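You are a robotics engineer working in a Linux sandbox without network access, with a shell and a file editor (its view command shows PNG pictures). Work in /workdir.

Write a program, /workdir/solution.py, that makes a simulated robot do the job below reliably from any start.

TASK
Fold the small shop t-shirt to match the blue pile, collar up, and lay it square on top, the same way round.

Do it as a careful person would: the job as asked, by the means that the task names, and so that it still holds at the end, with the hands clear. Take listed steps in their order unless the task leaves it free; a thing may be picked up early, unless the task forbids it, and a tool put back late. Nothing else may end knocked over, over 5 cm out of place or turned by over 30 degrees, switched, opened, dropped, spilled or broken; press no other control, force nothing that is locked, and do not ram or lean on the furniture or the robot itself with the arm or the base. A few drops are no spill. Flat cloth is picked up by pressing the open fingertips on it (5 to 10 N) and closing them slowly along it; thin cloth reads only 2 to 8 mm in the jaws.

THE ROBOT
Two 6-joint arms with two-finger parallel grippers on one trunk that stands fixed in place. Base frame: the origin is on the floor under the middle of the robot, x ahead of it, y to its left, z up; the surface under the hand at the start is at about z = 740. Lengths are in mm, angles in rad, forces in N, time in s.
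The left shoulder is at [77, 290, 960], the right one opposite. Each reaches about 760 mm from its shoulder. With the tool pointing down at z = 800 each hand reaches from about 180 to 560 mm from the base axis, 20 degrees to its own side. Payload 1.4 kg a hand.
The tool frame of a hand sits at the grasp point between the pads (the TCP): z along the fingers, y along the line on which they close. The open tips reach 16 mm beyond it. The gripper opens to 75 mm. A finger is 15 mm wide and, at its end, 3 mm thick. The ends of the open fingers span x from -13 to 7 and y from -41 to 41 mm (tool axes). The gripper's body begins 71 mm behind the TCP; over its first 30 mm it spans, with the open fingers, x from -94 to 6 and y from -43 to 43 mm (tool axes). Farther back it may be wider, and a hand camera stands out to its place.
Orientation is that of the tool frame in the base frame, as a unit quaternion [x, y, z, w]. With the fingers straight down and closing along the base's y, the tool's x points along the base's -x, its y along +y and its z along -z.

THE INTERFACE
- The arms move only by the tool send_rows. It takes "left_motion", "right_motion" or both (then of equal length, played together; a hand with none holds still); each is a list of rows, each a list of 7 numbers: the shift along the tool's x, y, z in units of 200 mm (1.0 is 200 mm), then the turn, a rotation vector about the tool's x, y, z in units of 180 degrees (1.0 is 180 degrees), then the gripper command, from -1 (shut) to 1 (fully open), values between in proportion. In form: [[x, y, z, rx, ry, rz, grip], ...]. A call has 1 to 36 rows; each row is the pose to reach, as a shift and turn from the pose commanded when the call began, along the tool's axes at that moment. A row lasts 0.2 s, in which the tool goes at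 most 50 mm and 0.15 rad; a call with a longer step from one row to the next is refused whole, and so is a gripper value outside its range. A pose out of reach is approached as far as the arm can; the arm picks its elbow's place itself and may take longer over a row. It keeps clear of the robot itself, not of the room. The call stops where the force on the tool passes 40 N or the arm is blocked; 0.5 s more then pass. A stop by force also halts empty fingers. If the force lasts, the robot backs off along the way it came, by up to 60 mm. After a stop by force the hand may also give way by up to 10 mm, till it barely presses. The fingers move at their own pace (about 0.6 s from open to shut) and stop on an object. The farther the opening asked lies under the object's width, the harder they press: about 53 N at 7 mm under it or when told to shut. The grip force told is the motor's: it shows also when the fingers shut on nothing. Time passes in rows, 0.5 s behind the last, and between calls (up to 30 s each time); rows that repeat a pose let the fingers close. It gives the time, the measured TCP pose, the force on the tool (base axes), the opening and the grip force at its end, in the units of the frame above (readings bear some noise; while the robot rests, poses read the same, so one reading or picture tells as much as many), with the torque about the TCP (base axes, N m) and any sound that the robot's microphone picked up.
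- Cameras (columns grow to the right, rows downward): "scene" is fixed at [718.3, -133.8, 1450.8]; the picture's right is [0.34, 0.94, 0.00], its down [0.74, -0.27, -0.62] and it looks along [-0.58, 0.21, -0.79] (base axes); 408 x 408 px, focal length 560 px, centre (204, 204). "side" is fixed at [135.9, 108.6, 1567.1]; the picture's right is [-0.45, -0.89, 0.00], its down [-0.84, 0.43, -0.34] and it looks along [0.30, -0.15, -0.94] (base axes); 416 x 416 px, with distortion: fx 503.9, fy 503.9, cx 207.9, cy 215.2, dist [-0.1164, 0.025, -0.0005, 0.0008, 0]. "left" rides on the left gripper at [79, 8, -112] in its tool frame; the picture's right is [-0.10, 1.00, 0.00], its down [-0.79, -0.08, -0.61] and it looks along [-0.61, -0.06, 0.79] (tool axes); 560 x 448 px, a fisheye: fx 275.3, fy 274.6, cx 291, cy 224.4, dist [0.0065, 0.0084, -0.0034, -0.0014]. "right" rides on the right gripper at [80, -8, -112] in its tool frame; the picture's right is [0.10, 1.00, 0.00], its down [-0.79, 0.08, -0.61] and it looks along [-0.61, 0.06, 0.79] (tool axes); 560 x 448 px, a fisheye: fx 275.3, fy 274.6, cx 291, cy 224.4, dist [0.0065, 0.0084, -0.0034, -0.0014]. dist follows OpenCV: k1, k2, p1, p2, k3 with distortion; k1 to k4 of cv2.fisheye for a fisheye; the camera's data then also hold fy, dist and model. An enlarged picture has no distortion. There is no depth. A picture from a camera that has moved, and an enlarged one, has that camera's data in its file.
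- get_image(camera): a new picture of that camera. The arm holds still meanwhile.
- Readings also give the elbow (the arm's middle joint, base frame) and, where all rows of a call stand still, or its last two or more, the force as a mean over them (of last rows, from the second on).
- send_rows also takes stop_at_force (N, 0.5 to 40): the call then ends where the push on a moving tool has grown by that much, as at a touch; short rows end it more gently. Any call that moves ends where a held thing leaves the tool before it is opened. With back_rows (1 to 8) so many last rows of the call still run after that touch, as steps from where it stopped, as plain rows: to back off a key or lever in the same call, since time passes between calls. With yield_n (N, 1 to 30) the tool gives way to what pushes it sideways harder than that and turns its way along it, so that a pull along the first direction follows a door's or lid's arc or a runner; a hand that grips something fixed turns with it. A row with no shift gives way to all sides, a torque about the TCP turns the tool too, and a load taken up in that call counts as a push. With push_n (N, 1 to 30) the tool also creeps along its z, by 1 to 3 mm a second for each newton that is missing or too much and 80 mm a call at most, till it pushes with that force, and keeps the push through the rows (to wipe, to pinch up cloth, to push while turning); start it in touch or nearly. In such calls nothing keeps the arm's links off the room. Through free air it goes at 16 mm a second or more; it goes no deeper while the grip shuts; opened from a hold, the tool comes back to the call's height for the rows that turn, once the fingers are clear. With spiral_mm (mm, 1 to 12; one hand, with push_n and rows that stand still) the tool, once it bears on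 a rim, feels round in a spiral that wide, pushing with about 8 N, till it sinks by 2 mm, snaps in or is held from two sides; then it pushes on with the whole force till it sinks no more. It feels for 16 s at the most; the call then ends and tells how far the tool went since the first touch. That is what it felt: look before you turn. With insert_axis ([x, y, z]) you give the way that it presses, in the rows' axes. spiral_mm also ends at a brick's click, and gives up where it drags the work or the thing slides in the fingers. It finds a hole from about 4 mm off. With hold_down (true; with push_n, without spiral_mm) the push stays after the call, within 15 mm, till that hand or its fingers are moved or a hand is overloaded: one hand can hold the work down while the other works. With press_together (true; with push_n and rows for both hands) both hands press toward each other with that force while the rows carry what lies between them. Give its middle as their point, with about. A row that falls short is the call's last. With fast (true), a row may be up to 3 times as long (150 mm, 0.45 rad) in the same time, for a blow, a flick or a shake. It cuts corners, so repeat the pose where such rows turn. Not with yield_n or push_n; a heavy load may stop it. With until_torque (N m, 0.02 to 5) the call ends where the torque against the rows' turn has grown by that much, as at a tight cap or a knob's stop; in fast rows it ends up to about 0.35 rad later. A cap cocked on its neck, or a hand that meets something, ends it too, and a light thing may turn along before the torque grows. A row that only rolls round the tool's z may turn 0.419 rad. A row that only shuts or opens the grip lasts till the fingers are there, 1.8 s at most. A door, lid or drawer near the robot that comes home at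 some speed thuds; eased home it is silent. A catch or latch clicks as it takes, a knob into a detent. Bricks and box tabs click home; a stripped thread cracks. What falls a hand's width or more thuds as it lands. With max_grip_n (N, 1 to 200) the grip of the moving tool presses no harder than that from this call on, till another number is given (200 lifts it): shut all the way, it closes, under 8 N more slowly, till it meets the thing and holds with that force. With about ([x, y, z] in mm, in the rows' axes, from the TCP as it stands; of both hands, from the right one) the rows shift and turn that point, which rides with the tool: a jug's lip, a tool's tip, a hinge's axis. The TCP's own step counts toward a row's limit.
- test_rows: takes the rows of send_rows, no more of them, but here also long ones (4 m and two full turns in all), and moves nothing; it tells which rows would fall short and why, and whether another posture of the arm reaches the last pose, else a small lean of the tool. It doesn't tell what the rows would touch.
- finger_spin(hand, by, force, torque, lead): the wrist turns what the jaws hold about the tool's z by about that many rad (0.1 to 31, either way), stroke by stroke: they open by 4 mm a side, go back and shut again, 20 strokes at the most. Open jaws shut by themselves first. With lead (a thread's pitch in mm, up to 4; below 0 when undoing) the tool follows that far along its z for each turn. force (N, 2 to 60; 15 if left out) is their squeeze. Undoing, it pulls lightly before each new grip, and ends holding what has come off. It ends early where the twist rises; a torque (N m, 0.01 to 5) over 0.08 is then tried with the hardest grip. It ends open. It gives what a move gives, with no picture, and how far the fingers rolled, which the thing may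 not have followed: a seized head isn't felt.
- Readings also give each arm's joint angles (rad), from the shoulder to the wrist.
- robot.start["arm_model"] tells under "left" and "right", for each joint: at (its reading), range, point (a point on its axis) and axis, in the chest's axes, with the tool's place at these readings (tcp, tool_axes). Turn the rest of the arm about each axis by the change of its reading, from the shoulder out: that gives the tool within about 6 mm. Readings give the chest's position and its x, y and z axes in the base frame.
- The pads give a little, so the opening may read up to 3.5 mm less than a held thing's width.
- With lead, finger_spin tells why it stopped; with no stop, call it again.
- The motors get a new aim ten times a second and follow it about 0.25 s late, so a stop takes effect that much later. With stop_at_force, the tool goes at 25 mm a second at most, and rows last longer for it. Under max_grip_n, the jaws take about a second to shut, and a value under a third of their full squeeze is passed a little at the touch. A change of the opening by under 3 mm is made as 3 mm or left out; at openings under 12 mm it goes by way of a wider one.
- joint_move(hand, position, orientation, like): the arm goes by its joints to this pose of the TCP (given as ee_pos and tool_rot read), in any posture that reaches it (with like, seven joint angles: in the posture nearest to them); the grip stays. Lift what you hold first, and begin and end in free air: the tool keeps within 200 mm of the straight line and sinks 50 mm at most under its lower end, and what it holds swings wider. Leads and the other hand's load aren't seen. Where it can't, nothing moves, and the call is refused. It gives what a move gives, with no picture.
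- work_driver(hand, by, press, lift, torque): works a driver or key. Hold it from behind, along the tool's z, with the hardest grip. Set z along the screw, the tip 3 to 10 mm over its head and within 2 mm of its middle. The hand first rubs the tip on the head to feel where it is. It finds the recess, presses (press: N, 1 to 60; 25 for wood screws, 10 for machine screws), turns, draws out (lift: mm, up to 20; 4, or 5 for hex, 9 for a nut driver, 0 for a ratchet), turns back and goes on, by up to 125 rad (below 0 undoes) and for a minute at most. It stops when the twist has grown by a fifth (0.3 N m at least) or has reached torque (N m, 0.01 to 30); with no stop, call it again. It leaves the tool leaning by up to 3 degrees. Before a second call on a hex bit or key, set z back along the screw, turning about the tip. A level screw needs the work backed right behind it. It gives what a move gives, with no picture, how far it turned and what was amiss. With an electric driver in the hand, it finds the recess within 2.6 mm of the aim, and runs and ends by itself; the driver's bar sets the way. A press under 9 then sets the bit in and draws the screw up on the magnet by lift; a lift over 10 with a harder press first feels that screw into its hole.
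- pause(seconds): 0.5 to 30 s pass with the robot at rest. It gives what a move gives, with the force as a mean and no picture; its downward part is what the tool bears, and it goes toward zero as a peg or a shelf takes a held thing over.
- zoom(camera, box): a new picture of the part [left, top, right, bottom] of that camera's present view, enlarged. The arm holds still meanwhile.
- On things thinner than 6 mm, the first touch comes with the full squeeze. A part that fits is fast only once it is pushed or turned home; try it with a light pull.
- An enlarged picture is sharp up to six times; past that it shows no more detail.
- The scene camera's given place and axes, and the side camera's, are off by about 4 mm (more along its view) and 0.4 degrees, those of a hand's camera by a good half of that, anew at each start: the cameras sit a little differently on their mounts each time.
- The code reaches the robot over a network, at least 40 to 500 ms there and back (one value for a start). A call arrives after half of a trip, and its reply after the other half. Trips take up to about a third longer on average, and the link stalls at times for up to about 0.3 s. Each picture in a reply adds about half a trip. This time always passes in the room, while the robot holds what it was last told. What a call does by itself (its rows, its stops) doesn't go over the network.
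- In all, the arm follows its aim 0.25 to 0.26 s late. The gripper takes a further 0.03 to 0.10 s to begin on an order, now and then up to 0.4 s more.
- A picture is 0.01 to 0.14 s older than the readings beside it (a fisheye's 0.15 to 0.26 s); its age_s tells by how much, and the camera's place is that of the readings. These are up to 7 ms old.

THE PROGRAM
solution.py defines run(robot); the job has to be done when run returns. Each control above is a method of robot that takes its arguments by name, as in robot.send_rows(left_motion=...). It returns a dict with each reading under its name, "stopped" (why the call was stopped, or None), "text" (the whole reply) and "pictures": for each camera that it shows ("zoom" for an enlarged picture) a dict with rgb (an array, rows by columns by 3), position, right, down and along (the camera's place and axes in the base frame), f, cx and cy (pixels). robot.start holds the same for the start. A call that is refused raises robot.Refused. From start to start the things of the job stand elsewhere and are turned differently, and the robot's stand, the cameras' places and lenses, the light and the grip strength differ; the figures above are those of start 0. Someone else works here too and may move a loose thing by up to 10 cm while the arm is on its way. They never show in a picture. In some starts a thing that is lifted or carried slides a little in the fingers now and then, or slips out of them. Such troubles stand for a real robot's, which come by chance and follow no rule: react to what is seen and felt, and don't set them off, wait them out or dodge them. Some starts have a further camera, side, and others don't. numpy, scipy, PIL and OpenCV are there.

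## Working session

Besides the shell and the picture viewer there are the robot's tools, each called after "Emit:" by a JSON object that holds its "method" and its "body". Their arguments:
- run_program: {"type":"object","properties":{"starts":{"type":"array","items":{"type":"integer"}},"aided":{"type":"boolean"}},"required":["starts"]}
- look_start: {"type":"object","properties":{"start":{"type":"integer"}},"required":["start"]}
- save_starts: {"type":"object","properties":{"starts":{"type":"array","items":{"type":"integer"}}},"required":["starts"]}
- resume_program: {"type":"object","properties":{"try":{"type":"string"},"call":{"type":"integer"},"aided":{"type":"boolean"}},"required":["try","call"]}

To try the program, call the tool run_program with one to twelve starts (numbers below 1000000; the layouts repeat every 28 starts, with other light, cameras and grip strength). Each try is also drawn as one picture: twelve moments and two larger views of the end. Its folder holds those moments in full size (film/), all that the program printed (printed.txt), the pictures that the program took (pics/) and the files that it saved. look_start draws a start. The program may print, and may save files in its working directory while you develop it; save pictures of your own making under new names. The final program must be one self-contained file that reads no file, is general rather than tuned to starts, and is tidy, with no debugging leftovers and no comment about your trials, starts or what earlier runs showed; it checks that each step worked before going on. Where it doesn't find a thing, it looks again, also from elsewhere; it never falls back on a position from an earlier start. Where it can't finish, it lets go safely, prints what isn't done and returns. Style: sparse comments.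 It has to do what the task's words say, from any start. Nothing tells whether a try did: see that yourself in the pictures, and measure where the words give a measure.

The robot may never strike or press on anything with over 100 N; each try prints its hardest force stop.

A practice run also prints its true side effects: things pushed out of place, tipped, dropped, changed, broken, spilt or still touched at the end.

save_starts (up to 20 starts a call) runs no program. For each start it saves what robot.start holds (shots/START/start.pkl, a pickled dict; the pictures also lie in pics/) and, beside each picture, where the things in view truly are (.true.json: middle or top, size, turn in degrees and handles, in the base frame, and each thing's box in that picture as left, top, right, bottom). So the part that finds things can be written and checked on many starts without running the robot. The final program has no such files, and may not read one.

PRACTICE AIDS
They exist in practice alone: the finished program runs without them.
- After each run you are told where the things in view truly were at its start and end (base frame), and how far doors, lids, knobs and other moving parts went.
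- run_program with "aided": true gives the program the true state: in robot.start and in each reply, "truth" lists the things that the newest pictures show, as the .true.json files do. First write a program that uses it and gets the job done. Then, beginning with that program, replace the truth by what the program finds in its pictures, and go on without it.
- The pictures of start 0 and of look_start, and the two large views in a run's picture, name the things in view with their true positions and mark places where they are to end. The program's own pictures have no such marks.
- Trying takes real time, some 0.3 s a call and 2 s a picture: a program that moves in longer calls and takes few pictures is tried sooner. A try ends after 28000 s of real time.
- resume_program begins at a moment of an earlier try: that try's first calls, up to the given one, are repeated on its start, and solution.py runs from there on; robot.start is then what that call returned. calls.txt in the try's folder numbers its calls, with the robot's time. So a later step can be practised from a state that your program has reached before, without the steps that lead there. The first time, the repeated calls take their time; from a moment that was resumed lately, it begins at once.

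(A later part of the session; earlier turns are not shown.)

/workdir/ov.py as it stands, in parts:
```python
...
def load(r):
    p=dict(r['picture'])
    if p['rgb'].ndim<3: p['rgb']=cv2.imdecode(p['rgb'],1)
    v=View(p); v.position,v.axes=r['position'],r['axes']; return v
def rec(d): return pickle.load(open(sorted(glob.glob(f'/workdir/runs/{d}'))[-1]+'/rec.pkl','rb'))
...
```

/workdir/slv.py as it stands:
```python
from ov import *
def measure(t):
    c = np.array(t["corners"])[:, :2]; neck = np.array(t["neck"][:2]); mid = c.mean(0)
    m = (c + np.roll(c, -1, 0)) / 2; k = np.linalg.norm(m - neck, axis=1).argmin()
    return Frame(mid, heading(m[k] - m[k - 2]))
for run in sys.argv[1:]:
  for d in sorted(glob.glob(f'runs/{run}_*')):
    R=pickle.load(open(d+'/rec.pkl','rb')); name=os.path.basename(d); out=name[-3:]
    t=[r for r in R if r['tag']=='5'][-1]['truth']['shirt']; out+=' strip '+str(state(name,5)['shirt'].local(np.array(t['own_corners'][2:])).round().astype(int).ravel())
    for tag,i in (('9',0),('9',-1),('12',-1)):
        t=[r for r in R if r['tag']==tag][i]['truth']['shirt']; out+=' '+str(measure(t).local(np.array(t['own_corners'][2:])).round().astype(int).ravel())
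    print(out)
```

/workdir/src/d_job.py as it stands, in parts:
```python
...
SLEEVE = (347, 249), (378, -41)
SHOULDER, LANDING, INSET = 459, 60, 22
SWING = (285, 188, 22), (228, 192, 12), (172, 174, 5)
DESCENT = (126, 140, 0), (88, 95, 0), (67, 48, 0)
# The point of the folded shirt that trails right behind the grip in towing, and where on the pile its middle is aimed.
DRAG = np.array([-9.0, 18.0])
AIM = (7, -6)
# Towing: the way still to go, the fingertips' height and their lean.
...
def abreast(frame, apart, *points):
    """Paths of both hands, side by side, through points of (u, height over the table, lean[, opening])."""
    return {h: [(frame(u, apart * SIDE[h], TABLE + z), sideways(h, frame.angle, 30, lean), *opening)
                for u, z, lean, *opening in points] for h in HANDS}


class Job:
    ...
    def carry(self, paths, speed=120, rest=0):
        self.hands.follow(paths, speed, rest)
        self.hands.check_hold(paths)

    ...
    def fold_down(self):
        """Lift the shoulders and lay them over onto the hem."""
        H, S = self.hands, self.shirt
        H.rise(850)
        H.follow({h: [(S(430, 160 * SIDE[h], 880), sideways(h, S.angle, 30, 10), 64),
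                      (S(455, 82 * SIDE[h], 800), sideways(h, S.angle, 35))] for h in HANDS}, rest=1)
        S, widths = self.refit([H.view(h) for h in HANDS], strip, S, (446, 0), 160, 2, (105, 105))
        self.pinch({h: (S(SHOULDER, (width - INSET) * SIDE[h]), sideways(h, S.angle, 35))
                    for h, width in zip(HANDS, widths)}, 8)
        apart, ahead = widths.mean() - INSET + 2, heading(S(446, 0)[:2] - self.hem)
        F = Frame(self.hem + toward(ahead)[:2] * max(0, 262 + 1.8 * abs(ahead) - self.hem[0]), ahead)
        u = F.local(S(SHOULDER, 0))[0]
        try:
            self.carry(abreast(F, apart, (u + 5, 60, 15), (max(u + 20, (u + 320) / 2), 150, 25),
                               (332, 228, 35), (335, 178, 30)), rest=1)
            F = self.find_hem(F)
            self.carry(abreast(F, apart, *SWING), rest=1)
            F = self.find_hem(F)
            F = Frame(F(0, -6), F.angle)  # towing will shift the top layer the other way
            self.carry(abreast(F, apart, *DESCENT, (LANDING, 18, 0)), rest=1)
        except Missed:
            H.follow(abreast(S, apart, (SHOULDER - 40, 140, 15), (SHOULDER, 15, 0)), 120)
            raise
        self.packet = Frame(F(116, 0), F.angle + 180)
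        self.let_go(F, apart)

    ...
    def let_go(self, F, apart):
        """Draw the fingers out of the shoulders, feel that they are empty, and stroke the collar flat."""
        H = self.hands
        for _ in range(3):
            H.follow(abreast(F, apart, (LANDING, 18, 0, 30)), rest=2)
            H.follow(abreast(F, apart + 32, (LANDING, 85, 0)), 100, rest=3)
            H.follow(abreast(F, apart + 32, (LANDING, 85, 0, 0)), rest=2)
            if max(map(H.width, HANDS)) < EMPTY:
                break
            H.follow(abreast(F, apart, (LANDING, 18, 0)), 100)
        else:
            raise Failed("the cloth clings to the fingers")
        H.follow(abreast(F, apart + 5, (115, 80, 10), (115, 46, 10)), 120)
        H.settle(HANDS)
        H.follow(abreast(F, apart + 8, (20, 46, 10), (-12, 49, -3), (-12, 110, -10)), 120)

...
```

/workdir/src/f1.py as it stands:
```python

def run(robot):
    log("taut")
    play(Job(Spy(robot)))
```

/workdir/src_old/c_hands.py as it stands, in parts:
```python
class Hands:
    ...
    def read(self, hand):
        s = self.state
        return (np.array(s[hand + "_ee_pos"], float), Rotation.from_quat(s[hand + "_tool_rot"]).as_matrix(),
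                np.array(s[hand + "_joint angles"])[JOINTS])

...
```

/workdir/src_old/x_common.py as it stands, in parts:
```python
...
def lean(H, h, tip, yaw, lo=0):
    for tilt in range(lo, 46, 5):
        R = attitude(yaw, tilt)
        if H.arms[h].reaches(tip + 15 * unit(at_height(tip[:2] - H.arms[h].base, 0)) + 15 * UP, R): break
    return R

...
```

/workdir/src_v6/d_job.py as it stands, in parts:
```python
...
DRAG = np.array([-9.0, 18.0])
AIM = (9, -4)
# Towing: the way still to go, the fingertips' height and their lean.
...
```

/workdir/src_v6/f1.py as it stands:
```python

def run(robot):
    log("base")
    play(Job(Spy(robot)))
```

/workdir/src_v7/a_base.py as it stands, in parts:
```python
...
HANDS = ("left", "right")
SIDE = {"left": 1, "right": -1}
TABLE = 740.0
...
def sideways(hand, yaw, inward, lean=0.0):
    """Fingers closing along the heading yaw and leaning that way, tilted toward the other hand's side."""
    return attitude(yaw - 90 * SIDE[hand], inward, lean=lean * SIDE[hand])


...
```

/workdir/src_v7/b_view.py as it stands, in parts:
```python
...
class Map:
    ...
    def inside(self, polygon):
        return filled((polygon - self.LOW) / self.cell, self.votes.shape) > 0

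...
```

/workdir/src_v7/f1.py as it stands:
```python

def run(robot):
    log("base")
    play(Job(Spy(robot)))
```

View /workdir/runs/076_start645/film.png

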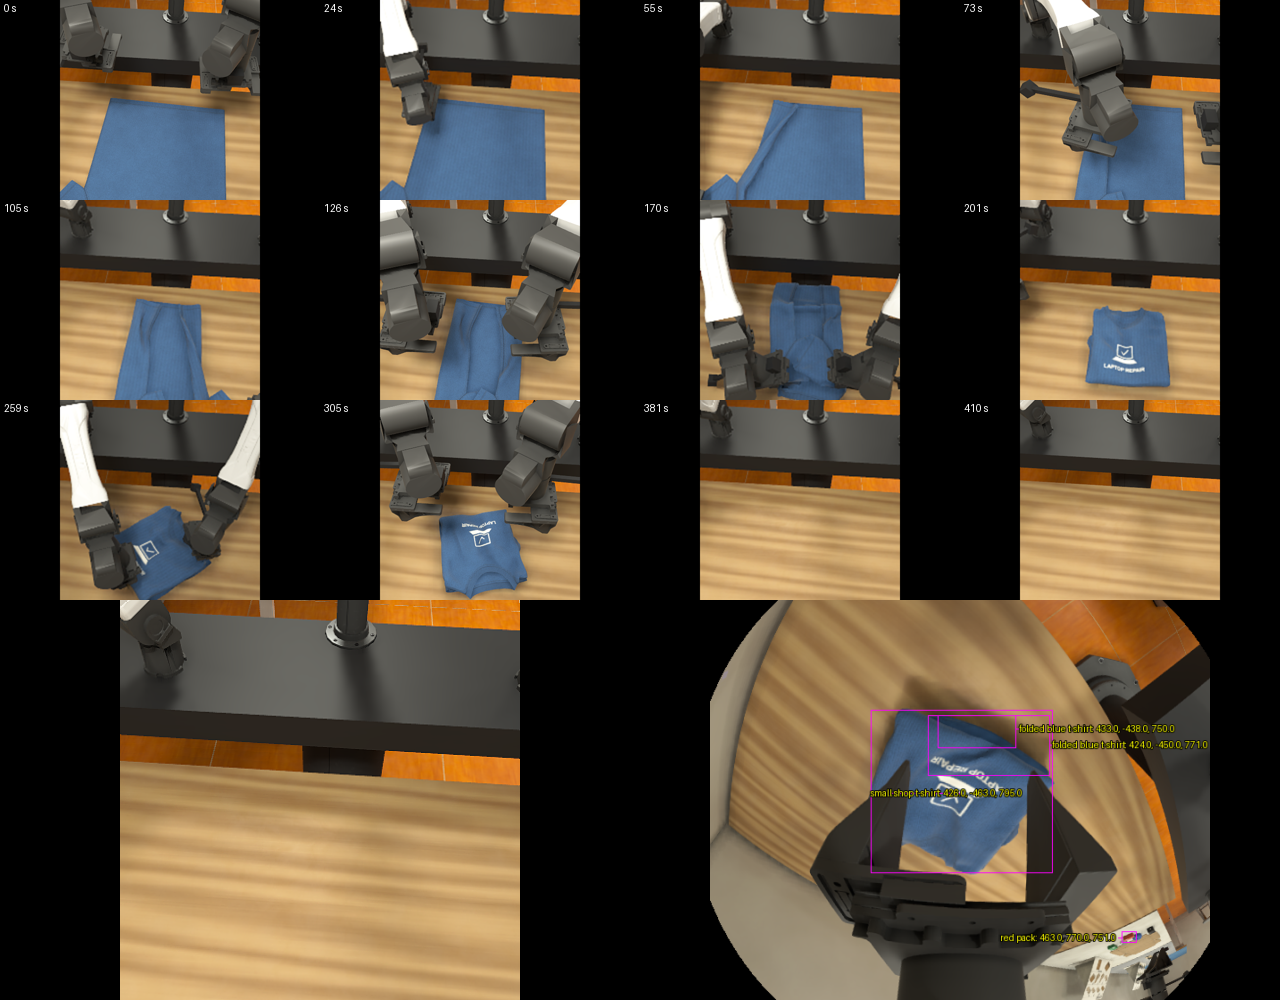

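View /workdir/v/t_end.png

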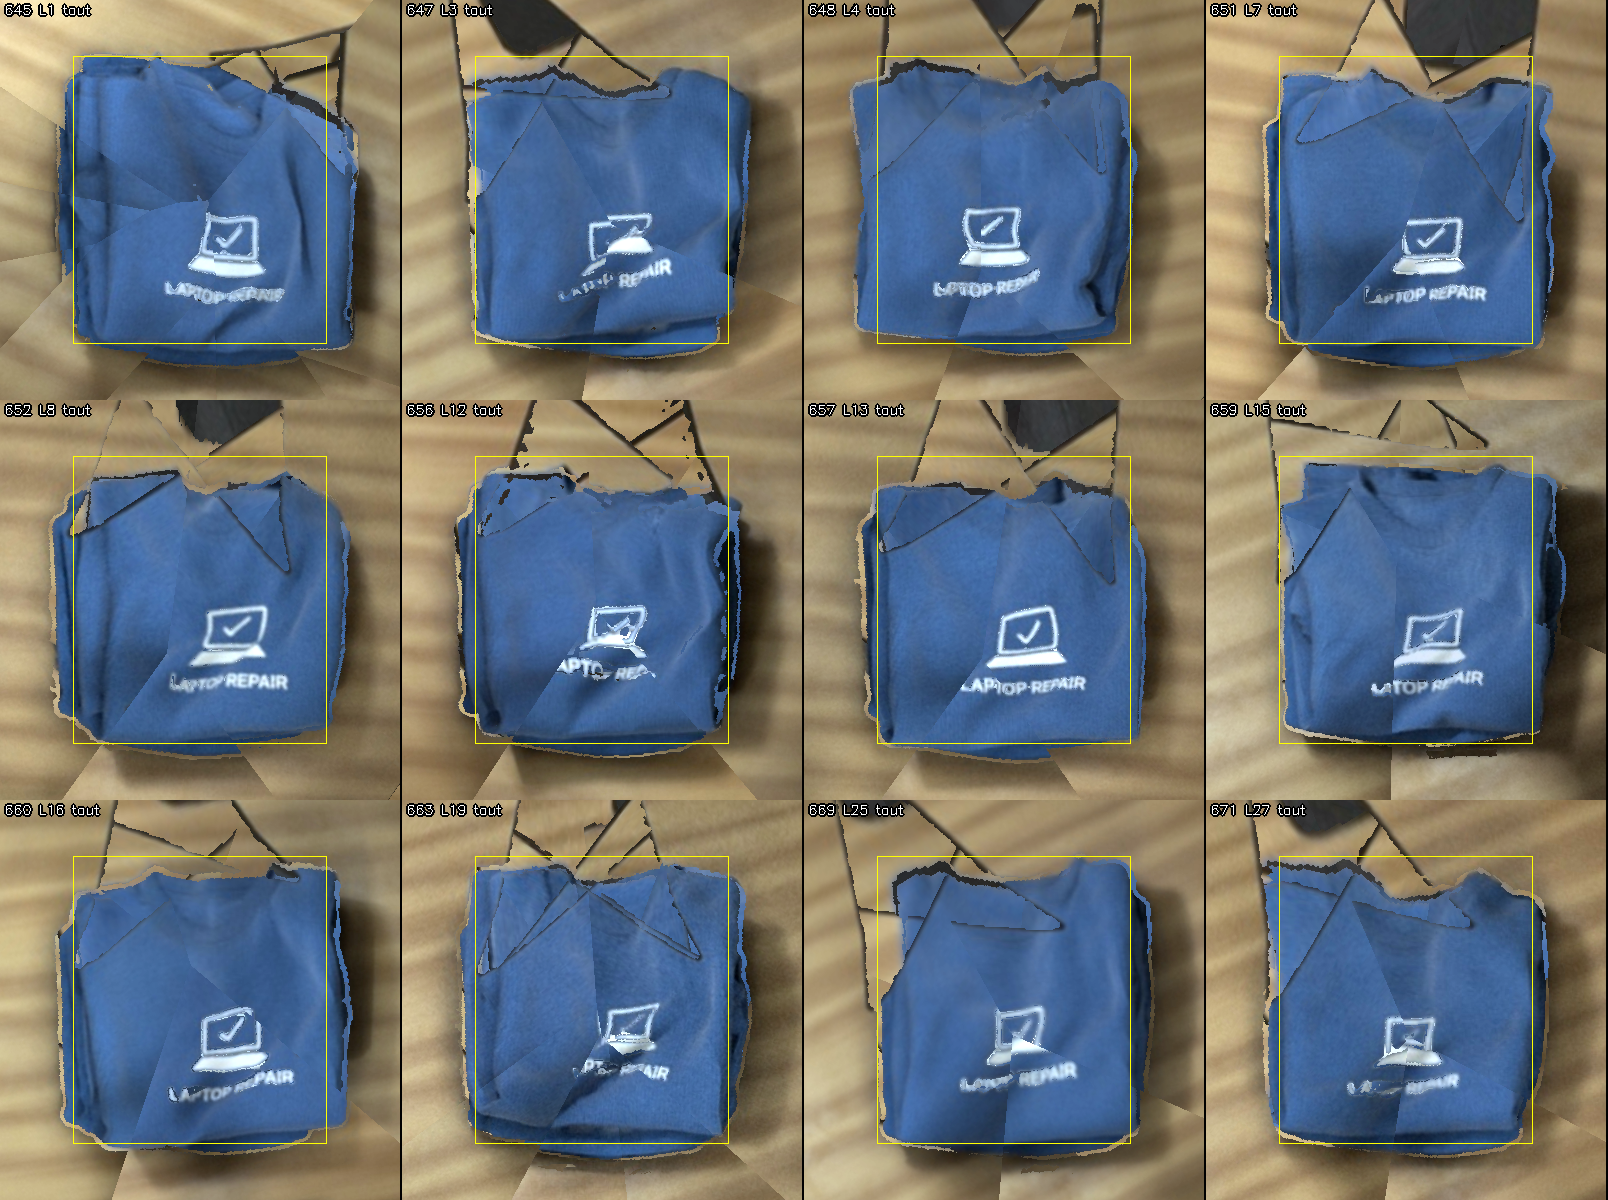

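```bash
cd /workdir && python3 st.py 076 turned; for s in 645 663 652 648; do sed -n '/== 9.5/,$p' runs/076_start$s/log.txt | grep -E "grip|reach|print|FINAL|MISSED|creep"; echo; done
```

```text
  print [-62.6  -0.4]
  reach 102
  reach 103
  grip [-25. -63.] size [231.8 213.8] before true (402,-21)@14.3 size 209x209 neck [121.   7.] hem [110.  34.  97. -46.] z 753 top 785
  creep [-1.  2. -0.] 
  creep [-1. -1. -1.] 
  creep [ 2. -1. 15.] 
  creep [0. 3. 0.] 
  creep [-4.  2.  2.] 
  creep [-1.  0.  1.] 
  creep [ 6. -2.  7.] 
  reach 107
  reach 93
  reach 112
  reach 133
  MISSED the shirt does not lie square on the pile
  reach 115
  reach 93
  reach 101
  reach 133
  MISSED the shirt does not lie square on the pile
  reach 112
  reach 98
  reach 100
  reach 127
  print [-38.4 -14.2]
   FINAL pile (424,-450)@20.0 off [ -7. -16.] turn 1 u -109..111 v -126..99 true (423,-467)@21.3 size 203x218 neck [107.  -3.] hem [116.  40.  87. -43.] z 795 top 819

  print [-57.    7.8]
  reach 110
  reach 110
  grip [ -0. -64.] size [232.2 217.6] before true (563,-120)@-13.6 size 204x217 neck [117.  19.] hem [107.  61. 111. -53.] z 752 top 781
  creep [0. 4. 3.] 
  creep [-0. -1. -8.] 
  creep [-1.  1. -6.] 
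  creep [-3.  0. -4.] 
  creep [ 7.  1. 19.] 
  creep [ 1. -0.  9.] 
  creep [-1.  1. -1.] 
  reach 119
  reach 108
  reach None
  reach 149
  MISSED the shirt does not lie square on the pile
  reach 121
  reach 111
  reach None
  reach 112
  print [-34.3 -20.4]
   FINAL pile (534,-435)@-18.0 off [5. 1.] turn -3 u -110..120 v -113..109 true (539,-436)@-20.6 size 214x212 neck [105. -16.] hem [107.  56.  72. -67.] z 795 top 829

  print [-60.1   4.1]
  reach 91
  reach 91
  grip [ -3. -67.] size [218.4 206. ] before true (448,-70)@-3.0 size 207x197 neck [111.   2.] hem [ 91.  31. 105.   1.] z 753 top 788
  creep [-0.  2. -0.] 
  creep [ 1. -1. 11.] 
  creep [ 1. -2.  6.] 
  creep [-2.  3. -2.] 
  creep [-0.  0.  3.] 
  creep [-2.  3.  5.] 
  creep [0. 2. 7.] 
  reach 107
  reach 97
  reach 114
  reach 130
  print [-28.  -13.3]
   FINAL pile (442,-534)@2.0 off [ -6. -12.] turn 0 u -117..104 v -113..91 true (436,-546)@2.3 size 212x201 neck [106. -23.] hem [100.  36.  96. -21.] z 795 top 824

  print [-62.2   2.6]
  reach 99
  reach 99
  grip [ -4. -59.] size [226.3 211.4] before true (553,-165)@-4.2 size 206x197 neck [103.  23.] hem [104.  32.  88. -15.] z 753 top 788
  creep [-0.  2. -1.] 
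  creep [-1. -1. -0.] 
  creep [-1. -0. 10.] 
  creep [ 0. -1. 18.] 
  creep [2. 6. 1.] 
  creep [ 0. -1.  2.] 
  creep [-1.  4.  5.] 
  reach 109
  reach 127
  reach None
  reach 127
  print [-47.3  10.5]
   FINAL pile (469,-550)@-13.0 off [-7. 16.] turn -2 u -108..95 v -103..129 true (466,-533)@-14.8 size 191x221 neck [111.   6.] hem [112.  22.  85. -59.] z 795 top 825
```

View /workdir/v/t.png

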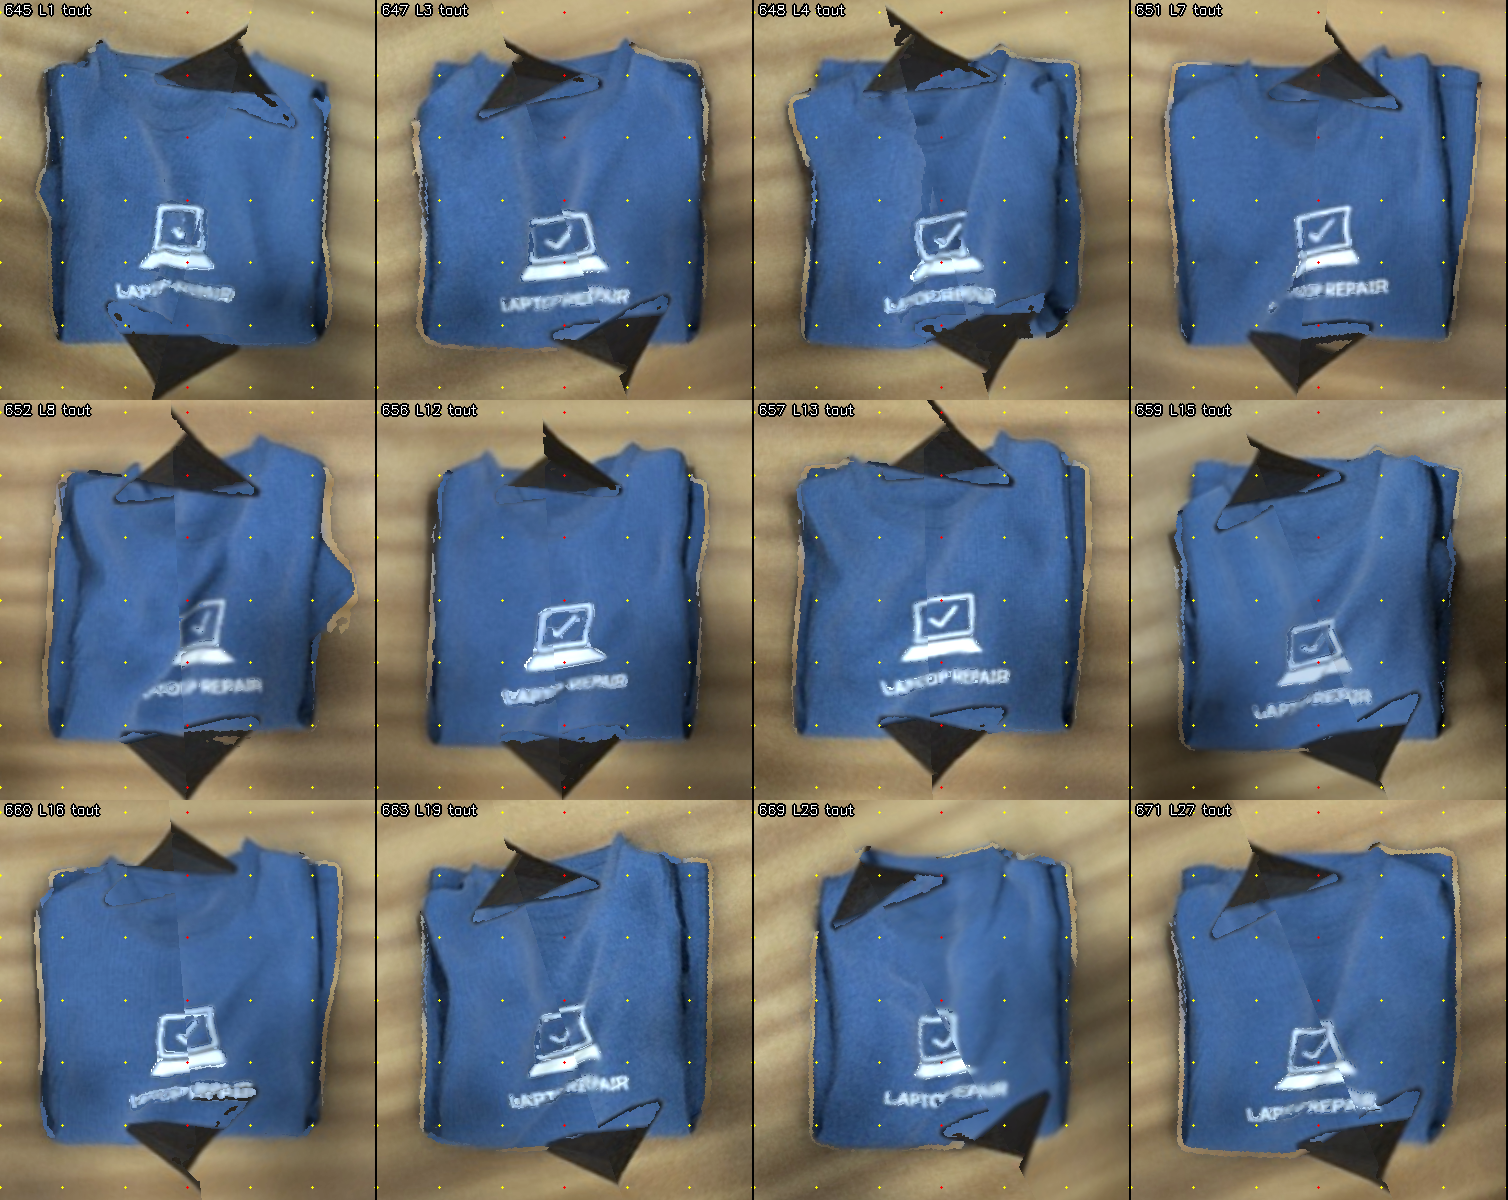

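```bash
cd /workdir && python3 - <<'E'
import pickle,glob,numpy as np
for d in sorted(glob.glob('runs/076_*')):
    R=pickle.load(open(d+'/rec.pkl','rb')); t=R[-1]['truth']
    s=t['shirt']; p=t['pile1']
    print(d[-3:], s.get('size'), s.get('yaw'), '| pile', p.get('size'), p.get('yaw'), np.round(np.array(s['centre'])-p['centre']))
print(s); print(p)
E
python3 st.py 076 strip; python3 slv.py 076
```

```text
645 None None | pile [215.0, 244.0, 21.0] -70.0 [  2. -13.  24.]
647 None None | pile [215.0, 244.0, 21.0] -114.0 [-2. -2. 25.]
648 None None | pile [215.0, 244.0, 21.0] -103.0 [-3.  8. 24.]
651 None None | pile [215.0, 244.0, 21.0] -82.0 [-1. -7. 23.]
652 None None | pile [215.0, 244.0, 21.0] -88.0 [ -8. -20.  24.]
656 None None | pile [215.0, 244.0, 21.0] -88.0 [-7. -3. 25.]
657 None None | pile [215.0, 244.0, 21.0] -88.0 [-9. -4. 24.]
659 None None | pile [215.0, 244.0, 21.0] -114.0 [-9. -7. 24.]
660 None None | pile [215.0, 244.0, 21.0] -98.0 [ -9. -14.  22.]
663 None None | pile [215.0, 244.0, 21.0] -108.0 [-2. -8. 24.]
669 None None | pile [215.0, 244.0, 21.0] -118.0 [-7. -8. 23.]
671 None None | pile [215.0, 244.0, 21.0] -115.0 [-1.  5. 24.]
{'name': 'small shop t-shirt', 'centre': [509.0, -416.0, 795.0], 'corners': [[377.0, -454.0, 794.0], [546.0, -552.0, 784.0], [667.0, -375.0, 786.0], [459.0, -277.0, 810.0]], 'top_z': 821.0, 'own_corners': [[624.0, -435.0, 793.0], [566.0, -485.0, 783.0], [491.0, -506.0, 793.0], [557.0, -381.0, 790.0]], 'lies_open': 0.27, 'neck': [601.0, -464.0, 784.0]}
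{'name': 'folded blue t-shirt', 'centre': [510.0, -421.0, 771.0], 'size': [215.0, 244.0, 21.0], 'yaw': -115.0, 'tilt': 0, 'foot_top_z': [761.0, 781.0]}
645 strip [389 -32 390  47] [ 44 -25  24 113] [ 45 -26  25 110] [ 48 -26  33 117]
647 strip [393 -40 382  37] [ 43 -70  28  79] [ 47 -70  25  80] [ 44 -74  20  88]
648 strip [385 -33 380  46] [ 13 -72  24  64] [ 19 -71  20  62] [  19 -111   35   64]
651 strip [384 -38 403  34] [ 34 -47  39  24] [ 37 -49  37  26] [ 34 -61  41  20]
652 strip [388 -56 378  19] [  18 -124   36   42] [  19 -125   23   43] [  0 -92  33  48]
656 strip [376 -54 380  34] [ 53  30  11 -30] [ 48  28  12 -31] [ 54  26  16 -19]
657 strip [389 -40 381  44] [ 41 -60  46 -21] [ 47 -64  45 -21] [ 39 -76  43 -23]
659 strip [373 -44 379  43] [ 27 -68 -10  89] [ 33 -75 -14  95] [ 22 -94 -10 102]
660 strip [391 -49 381  36] [ 33 -43  14 -18] [ 39 -44  24 -16] [ 38 -58  25 -23]
663 strip [389 -42 384  26] [ 11 -96  13  96] [ 14 -93   5  97] [   3 -120   12  100]
669 strip [397 -56 387  56] [ 24 -84   8 -47] [ 29 -91  19 -46] [  21 -105   17  -55]
671 strip [398 -39 390  41] [ 18 -86  21  43] [ 21 -86  19  44] [ 23 -91  24  50]
```

View /workdir/v/t.png

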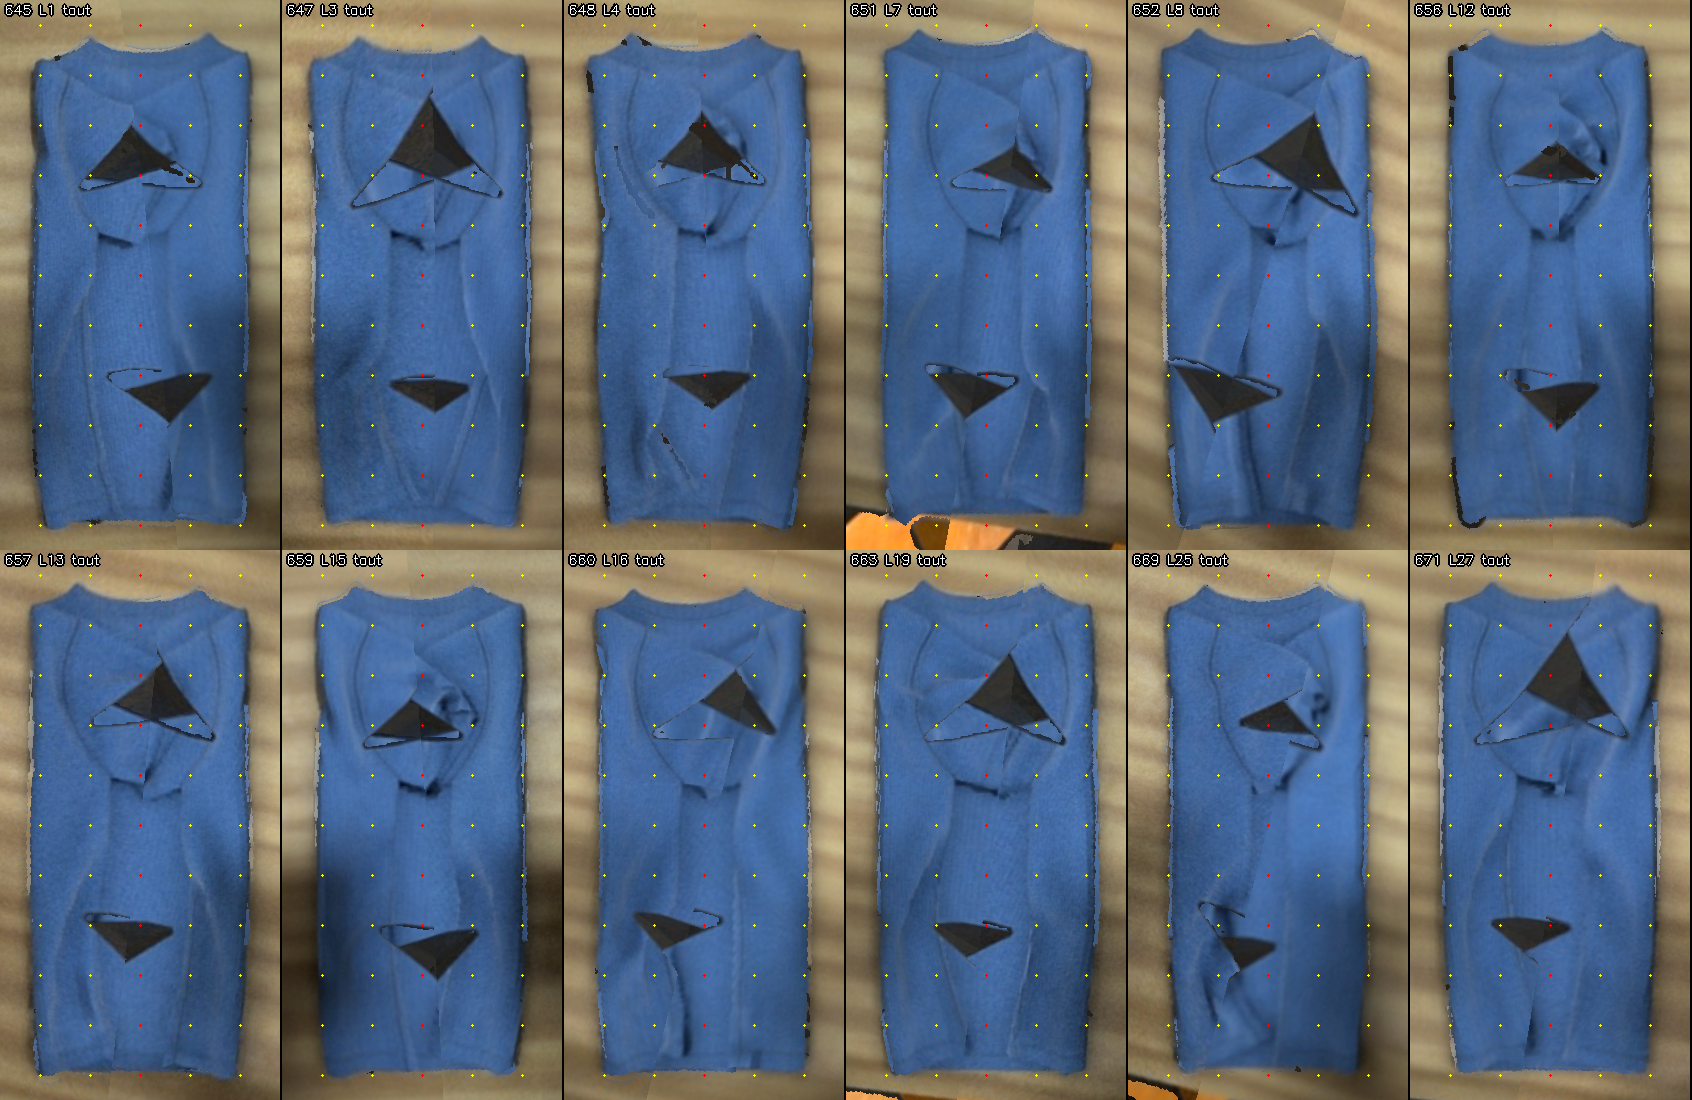

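```bash
cd /workdir && cat slv.py; for r in 073 074 075; do echo $r; python3 slv.py $r; done; diff <(sed -n '/def fold_down/,/def find_hem/p' src_v7/d_job.py) <(sed -n '/def fold_down/,/def find_hem/p' src/d_job.py); grep -n "SHOULDER, LANDING" src_v7/d_job.py; ls runs | cut -c1-3 | uniq -c | tail -30
```

```text
from ov import *
def measure(t):
    c = np.array(t["corners"])[:, :2]; neck = np.array(t["neck"][:2]); mid = c.mean(0)
    m = (c + np.roll(c, -1, 0)) / 2; k = np.linalg.norm(m - neck, axis=1).argmin()
    return Frame(mid, heading(m[k] - m[k - 2]))
for run in sys.argv[1:]:
  for d in sorted(glob.glob(f'runs/{run}_*')):
    R=pickle.load(open(d+'/rec.pkl','rb')); name=os.path.basename(d); out=name[-3:]
    t=[r for r in R if r['tag']=='5'][-1]['truth']['shirt']; out+=' strip '+str(state(name,5)['shirt'].local(np.array(t['own_corners'][2:])).round().astype(int).ravel())
    for tag,i in (('9',0),('9',-1),('12',-1)):
        t=[r for r in R if r['tag']==tag][i]['truth']['shirt']; out+=' '+str(measure(t).local(np.array(t['own_corners'][2:])).round().astype(int).ravel())
    print(out)
073
645 strip [388 -41 388  42] [ 18 -61 -16  -4] [ 17 -65 -13  -6] [ 28 -63  -4   1]
647 strip [388 -27 392  32] [  3 -34   8  60] [  6 -31   4  52] [ 14 -50   8  60]
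648 strip [384 -40 388  41] [ 18  -2  35 -39] [ 21   2  34 -40] [ 23  -7  38 -35]
651 strip [383 -48 385  47] [  3  15  29 -35] [  1  12  35 -29] [  3   6  36 -34]
652 strip [390 -50 372  29] [ -4 -58  -1  72] [ 10 -54  -7  71] [ 18 -76   0  86]
656 strip [378 -55 381  26] [ 22  31   4 -35] [ 17  32   9 -34] [ 31  28   8 -30]
657 strip [378 -48 386  30] [ 24 -73  24  67] [ 19 -78  33  69] [ 26 -96  37  74]
659 strip [380 -40 378  55] [ 24 -10  12 -50] [ 23 -12  12 -50] [ 25 -20  19 -52]
660 strip [392 -54 384  30] [ 13 -30  14   3] [ 17 -29  16   9] [ 25 -40  35   6]
663 strip [377 -46 383  39] [ 25 -82  11  83] [ 22 -91  13  87] [  23 -102   15   84]
669 strip [391 -45 395  49] [  8 -62 -19   1] [  4 -72  -9  -6] [ 13 -77  -9  -1]
671 strip [399 -42 373  23] [ 24 -91  20  67] [  20 -100   25   67] [  37 -176  -89  129]
074
645 strip [388 -34 392  60] [ 50 -24  -1  -8] [ 48 -19   1  -4] [ 48 -24   8   1]
647 strip [399 -40 389  31] [ 65  14  38 -36] [ 64  10  40 -40] [ 60   7  38 -30]
648 strip [379 -41 377  48] [ 42  46  31 -48] [ 42  32  36 -59] [ 41  33  35 -55]
651 strip [379 -48 385  33] [ 41   8  13 -21] [ 38  -3  14 -30] [ 37   0  14 -26]
652 strip [391 -50 370  25] [ 57 -24  34  23] [ 60 -34  30  17] [ 57 -38  40  26]
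656 strip [380 -48 379  39] [  17 -117   20   -9] [  11 -124   17  -18] [  17 -115   27   -7]
657 strip [381 -42 381  40] [ 49 -70  65  41] [ 54 -82  69  32] [ 35 -95  74  25]
659 strip [378 -40 384  38] [ 25  14  26 -41] [ 20   7  37 -40] [ 21   1  33 -44]
660 strip [386 -48 385  30] [ 68   6  48 -19] [ 75  12  66 -11] [ 64  -9  57 -25]
663 strip [395 -46 378  42] [38 22 17 73] [46  8 20 67] [51  5 20 80]
669 strip [400 -52 388  41] [ 66 -12  23 -47] [ 64  -6  24 -45] [ 50 -11  16 -43]
671 strip [399 -46 383  34] [  33 -101    7  -27] [  34 -109   14  -30] [  33 -111    9  -30]
075
645 strip [393 -32 389  44] [ 39  22   3 -29] [ 39  18   0 -30] [ 45  23   9 -28]
647 strip [384 -42 377  50] [ 16 -42  43  45] [ 23 -31  27  57] [ 15 -58  36  70]
648 strip [390 -42 376  37] [ 45 -88  35 -27] [  39 -102   45  -27] [  12 -126   40  -35]
651 strip [389 -42 385  23] [ 47 -21  17 -28] [ 47 -23  26 -17] [ 38 -44  15 -37]
652 strip [391 -54 377  36] [ 31 -96 -14 -13] [ 37 -96  -9 -10] [  20 -105    1   -4]
656 strip [391 -39 375  33] [ 54  -5  20 -27] [ 54 -12  29 -28] [ 53 -26  35 -27]
657 strip [388 -38 387  38] [ 50  36  21 -21] [ 61  26  34 -22] [ 57  31  31 -12]
659 strip [382 -49 375  54] [ 55  40  28 -48] [ 65  39  55 -34] [ 64  19  40 -45]
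660 strip [383 -54 381  34] [ 43   6  28 -22] [ 41   9  30 -16] [ 46   2  31 -20]
663 strip [398 -35 384  37] [ 29 -69  29 112] [ 32 -63  13 112] [ 17 -83  15 117]
669 strip [398 -57 385  45] [ 50 -22  16 -46] [ 51 -22  30 -44] [ 40 -31  21 -54]
671 strip [399 -41 385  42] [  26 -108   36   44] [  33 -108   28   46] [  18 -127   33   40]
15c15
<                                (332, 228, 35), (328, 203, 30)), rest=1)
---
>                                (332, 228, 35), (335, 178, 30)), rest=1)
17c17
<             self.carry(abreast(F, apart, (262, 208, 20), (207, 198, 10), (157, 150, 5)), rest=1)
---
>             self.carry(abreast(F, apart, *SWING), rest=1)
20c20
<             self.carry(abreast(F, apart, (LANDING + 62, 90, 0), (LANDING + 18, 43, 0), (LANDING, 18, 0)), rest=1)
---
>             self.carry(abreast(F, apart, *DESCENT, (LANDING, 18, 0)), rest=1)
12:SHOULDER, LANDING, INSET = 459, 52, 22
      1 047
      1 048
      1 049
      1 050
      1 051
      1 052
      1 053
     12 054
      1 055
      1 056
      1 057
     12 058
     12 059
     12 060
      1 061
      1 062
      1 063
      1 064
      1 065
      1 066
      1 067
      1 068
      1 069
      1 070
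      1 071
      1 072
     12 073
     12 074
     12 075
     12 076
```

```bash
cd /workdir && cp -r src src_v8 && python3 - <<'E'
import re
p='src/d_job.py'; s=open(p).read()
s=s.replace('''SHOULDER, LANDING, INSET = 459, 60, 22
SWING = (285, 188, 22), (228, 192, 12), (172, 174, 5)
DESCENT = (126, 140, 0), (88, 95, 0), (67, 48, 0)
''','''SHOULDER, LANDING, INSET = 459, 60, 22
# The shoulders' taut arc over the fold; the hands draw together so that the hanging sleeves come down inside.
LIFT = (332, 0, 228, 35), (335, 0, 178, 30)
SWING = (285, -4, 188, 22), (228, -16, 190, 12), (174, -26, 172, 5)
DESCENT = (128, -26, 139, 0), (89, -17, 95, 0), (67, -4, 48, 0), (LANDING, 0, 18, 0)
''')
s=s.replace('AIM = (7, -6)','AIM = (9, -4)')
s=s.replace('''through points of (u, height over the table, lean[, opening])."""
    return {h: [(frame(u, apart * SIDE[h], TABLE + z), sideways(h, frame.angle, 30, lean), *opening)
                for u, z, lean, *opening in points] for h in HANDS}''','''through points of (u, spread, height over the table, lean[, opening])."""
    return {h: [(frame(u, (apart + spread) * SIDE[h], TABLE + z), sideways(h, frame.angle, 30, lean), *opening)
                for u, spread, z, lean, *opening in points] for h in HANDS}''')
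s=s.replace('''            self.carry(abreast(F, apart, (u + 5, 60, 15), (max(u + 20, (u + 320) / 2), 150, 25),
                               (332, 228, 35), (335, 178, 30)), rest=1)
''','''            self.carry(abreast(F, apart, (u + 5, 0, 60, 15), (max(u + 20, (u + 320) / 2), 0, 150, 25), *LIFT), rest=1)
''')
s=s.replace("*DESCENT, (LANDING, 18, 0)), rest=1)","*DESCENT), rest=1)")
s=s.replace("(SHOULDER - 40, 140, 15), (SHOULDER, 15, 0)","(SHOULDER - 40, 0, 140, 15), (SHOULDER, 0, 15, 0)")
s=s.replace("abreast(F, apart, (LANDING, 18, 0, 30))","abreast(F, apart, (LANDING, 0, 18, 0, 30))")
s=s.replace("abreast(F, apart + 32, (LANDING, 85, 0))","abreast(F, apart, (LANDING, 32, 85, 0))")
s=s.replace("abreast(F, apart + 32, (LANDING, 85, 0, 0))","abreast(F, apart, (LANDING, 32, 85, 0, 0))")
s=s.replace("abreast(F, apart, (LANDING, 18, 0)), 100","abreast(F, apart, (LANDING, 0, 18, 0)), 100")
s=s.replace("abreast(F, apart + 5, (115, 80, 10), (115, 46, 10))","abreast(F, apart, (115, 5, 80, 10), (115, 5, 46, 10))")
s=s.replace("abreast(F, apart + 8, (20, 46, 10), (-12, 49, -3), (-12, 110, -10))","abreast(F, apart, (20, 8, 46, 10), (-12, 8, 49, -3), (-12, 8, 110, -10))")
open(p,'w').write(s)
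E
grep -n "abreast" src/d_job.py; sed -i 's/log("taut")/log("narrow")/' src/f1.py; python3 build.py f1; cat dryall.sh; cat dry.py | head -60; cat base.txt
```

```text
31:def abreast(frame, apart, *points):
248:            self.carry(abreast(F, apart, (u + 5, 0, 60, 15), (max(u + 20, (u + 320) / 2), 0, 150, 25), *LIFT), rest=1)
250:            self.carry(abreast(F, apart, *SWING), rest=1)
253:            self.carry(abreast(F, apart, *DESCENT), rest=1)
255:            H.follow(abreast(S, apart, (SHOULDER - 40, 0, 140, 15), (SHOULDER, 0, 15, 0)), 120)
267:            H.follow(abreast(F, apart, (LANDING, 0, 18, 0, 30)), rest=2)
268:            H.follow(abreast(F, apart, (LANDING, 32, 85, 0)), 100, rest=3)
269:            H.follow(abreast(F, apart, (LANDING, 32, 85, 0, 0)), rest=2)
272:            H.follow(abreast(F, apart, (LANDING, 0, 18, 0)), 100)
275:        H.follow(abreast(F, apart, (115, 5, 80, 10), (115, 5, 46, 10)), 120)
277:        H.follow(abreast(F, apart, (20, 8, 46, 10), (-12, 8, 49, -3), (-12, 8, 110, -10)), 120)
cat /tmp/ls | tr ' ' '\n' | xargs -P2 -I{} sh -c 'python3 dry.py {} > /tmp/dry{}.txt 2>&1'; for s in $(cat /tmp/ls); do awk -v s=$s '/^==/{k=$2} />>|strain|FAILED|Error/{print s, k, $0}' /tmp/dry$s.txt | cut -c1-90 | awk '!($3=="strain" && $4<21)' | head -6; done
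# kinematic dry run: python3 dry.py START [VAR]
import sys,os,pickle,runpy,numpy as np
from scipy.spatial.transform import Rotation as Rot
os.makedirs(f'/tmp/dry{sys.argv[1]}',exist_ok=True); os.chdir(f'/tmp/dry{sys.argv[1]}')
os.environ["VAR"]=sys.argv[2] if len(sys.argv)>2 else "0"
G=runpy.run_path('/workdir/solution.py')
s0=pickle.load(open(f'/workdir/shots/{sys.argv[1]}/start.pkl','rb'))
BODY=np.array([[x,y,z] for x in(-94,6) for y in(-55,55) for z in(-71,-101)]+[[95,y,z] for y in(-20,20) for z in(-100,-130)]+[[x,y,-190] for x in(-84,-4) for y in(-40,40)],float)
class R:
    class Refused(Exception): pass
    def __init__(s):
        s.start=s0; s.arms={h:G['Arm'](h,s0) for h in G['HANDS']}; s.t=0; s.free=False
        s.q={h:np.array(s0[h+'_joint angles'])[G['JOINTS']] for h in s.arms}; s.w={h:75 for h in s.arms}
    def send_rows(s,**k):
        txt=[]
        base={h:s.arms[h].forward(s.q[h])[:2] for h in s.arms}
        n=len(k.get('left_motion') or k.get('right_motion')); assert n<=36
        for i in range(n):
          pts={}
          for h,a in s.arms.items():
            if h+'_motion' in k:
                r=np.array(k[h+'_motion'][i]); P,Q=base[h]; p,q=P+Q@r[:3]*200,Q@G['turn'](r[3:6]*np.pi)
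                p0,q0=a.forward(s.q[h])[:2]
                if np.linalg.norm(p-p0)>50 or np.linalg.norm(G['turn_between'](q0,q))>.15: raise s.Refused(f'step {p-p0} {G["turn_between"](q0,q)}')
                s.q[h]=a.solve(p+q@G['TIP'],q,s.q[h]); s.w[h]=(r[6]+1)*37.5
            P,Q,_,J=a.forward(s.q[h]); B=np.vstack([P+BODY@Q.T]); pts[h]=np.vstack([B,J[3:]])
            if B[:,2].min()<752: txt.append(f'LOW {h} {B[:,2].min():.0f}')
            if np.linalg.norm((P+Q@[80,0,-112])[:2]-a.base)<120: txt.append(f'BASE {h} {np.linalg.norm((P+Q@[80,0,-112])[:2]-a.base):.0f}')
            if ((B[:,0]<168)&(B[:,2]<862)).any(): txt.append(f'BEAM {h}')
          d=np.linalg.norm(pts['left'][:,None]-pts['right'],axis=2).min()
          if d<35 and len(k)>1 and 'push_n' not in k: txt.append(f'NEAR {d:.0f}')
        s.t+=.2*n+.6
        o=dict(stopped=None,text='\n'.join(txt[:1]+txt[-1:]),time_s=s.t)
        for h,a in s.arms.items():
            p,r,_=a.tip(s.q[h]); floor=744+abs(r[2,1])*s.w[h]/2; q=s.q[h] if p[2]>floor else a.solve(np.r_[p[:2],floor],r,s.q[h])
            o[h+'_joint angles']=np.insert(q,2,0).tolist(); o[h+'_width']=max(s.w[h],6.5*(not s.free)); o[h+'_contact_force']=[0,0,max(0,(floor-p[2])*.7)]
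        return o
    def joint_move(s,hand,**k): return s.send_rows(**{hand+'_motion':[[0,0,0,0,0,0,0]]})
    def get_image(s,camera): return dict(pictures={camera:s0['pictures'][camera]},text='')
J=G['Job']; Frame=G['Frame']; log=G['log']
import json
th=json.load(open(f'/workdir/shots/{sys.argv[1]}/pics/000_scene.true.json'))['things']
L=pickle.load(open('/workdir/layouts.pkl','rb'))[int(sys.argv[1])%28]
def survey(s):
    s.shirt=Frame(L['hem'],L['A']); s.pile=Frame(L['pile'],L['P']); s.halves=dict.fromkeys(G['HANDS'],G['Shirt'].TYPICAL); s.nearest=s.shirt.place(s.outline())[:,0].min()-20
J.survey=survey
_lg=J.let_go
def lg(s,*a): s.hands.robot.r.free=True; _lg(s,*a); s.hands.robot.r.free=False
J.let_go=lg
J.find_shirt=lambda s:s.look(s.shirt(250,0))
J.confirm=lambda s,h,sh,a:(s.halves.update({h:sh}),s.find_shirt())
J.check_pile=lambda s:s.pile_views()
def fp(s): s.look(s.packet(0,0)); s.size=np.array([230,212.])
J.find_packet=fp
J.refit=lambda s,v,o,F,sp,w,r=0,size=():(F,np.array(size,float))
def fpile(s):
    for side in (110,180,-90): s.alone("right", s.lookout("right", s.pile(0, 0), side, 930))
J.find_pile=fpile
class V:
    picture=dict(rgb=np.zeros((2,2,3),np.uint8)); position=axes=0
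61
```

```bash
cd /workdir && time sh dryall.sh 2>&1 | tail -30; tail -3 /tmp/dry0.txt
```

```text
-- 12 call 141 t=290/8 pics 0 shirt (50,-35)@8.7 packet (400,69)@359.0 pile (320,-361)@23.0
   FINAL pile (0,0)@90.0 off [ 0. -0.] turn -180 u 0..1 v -1..0 true (0,0)@-90.0 size 1x1 neck [ 0. -0.] hem [ 0. -0.  0. -0.] z 0 top 0

real	1m46.179s
user	3m16.934s
sys	0m1.691s
```

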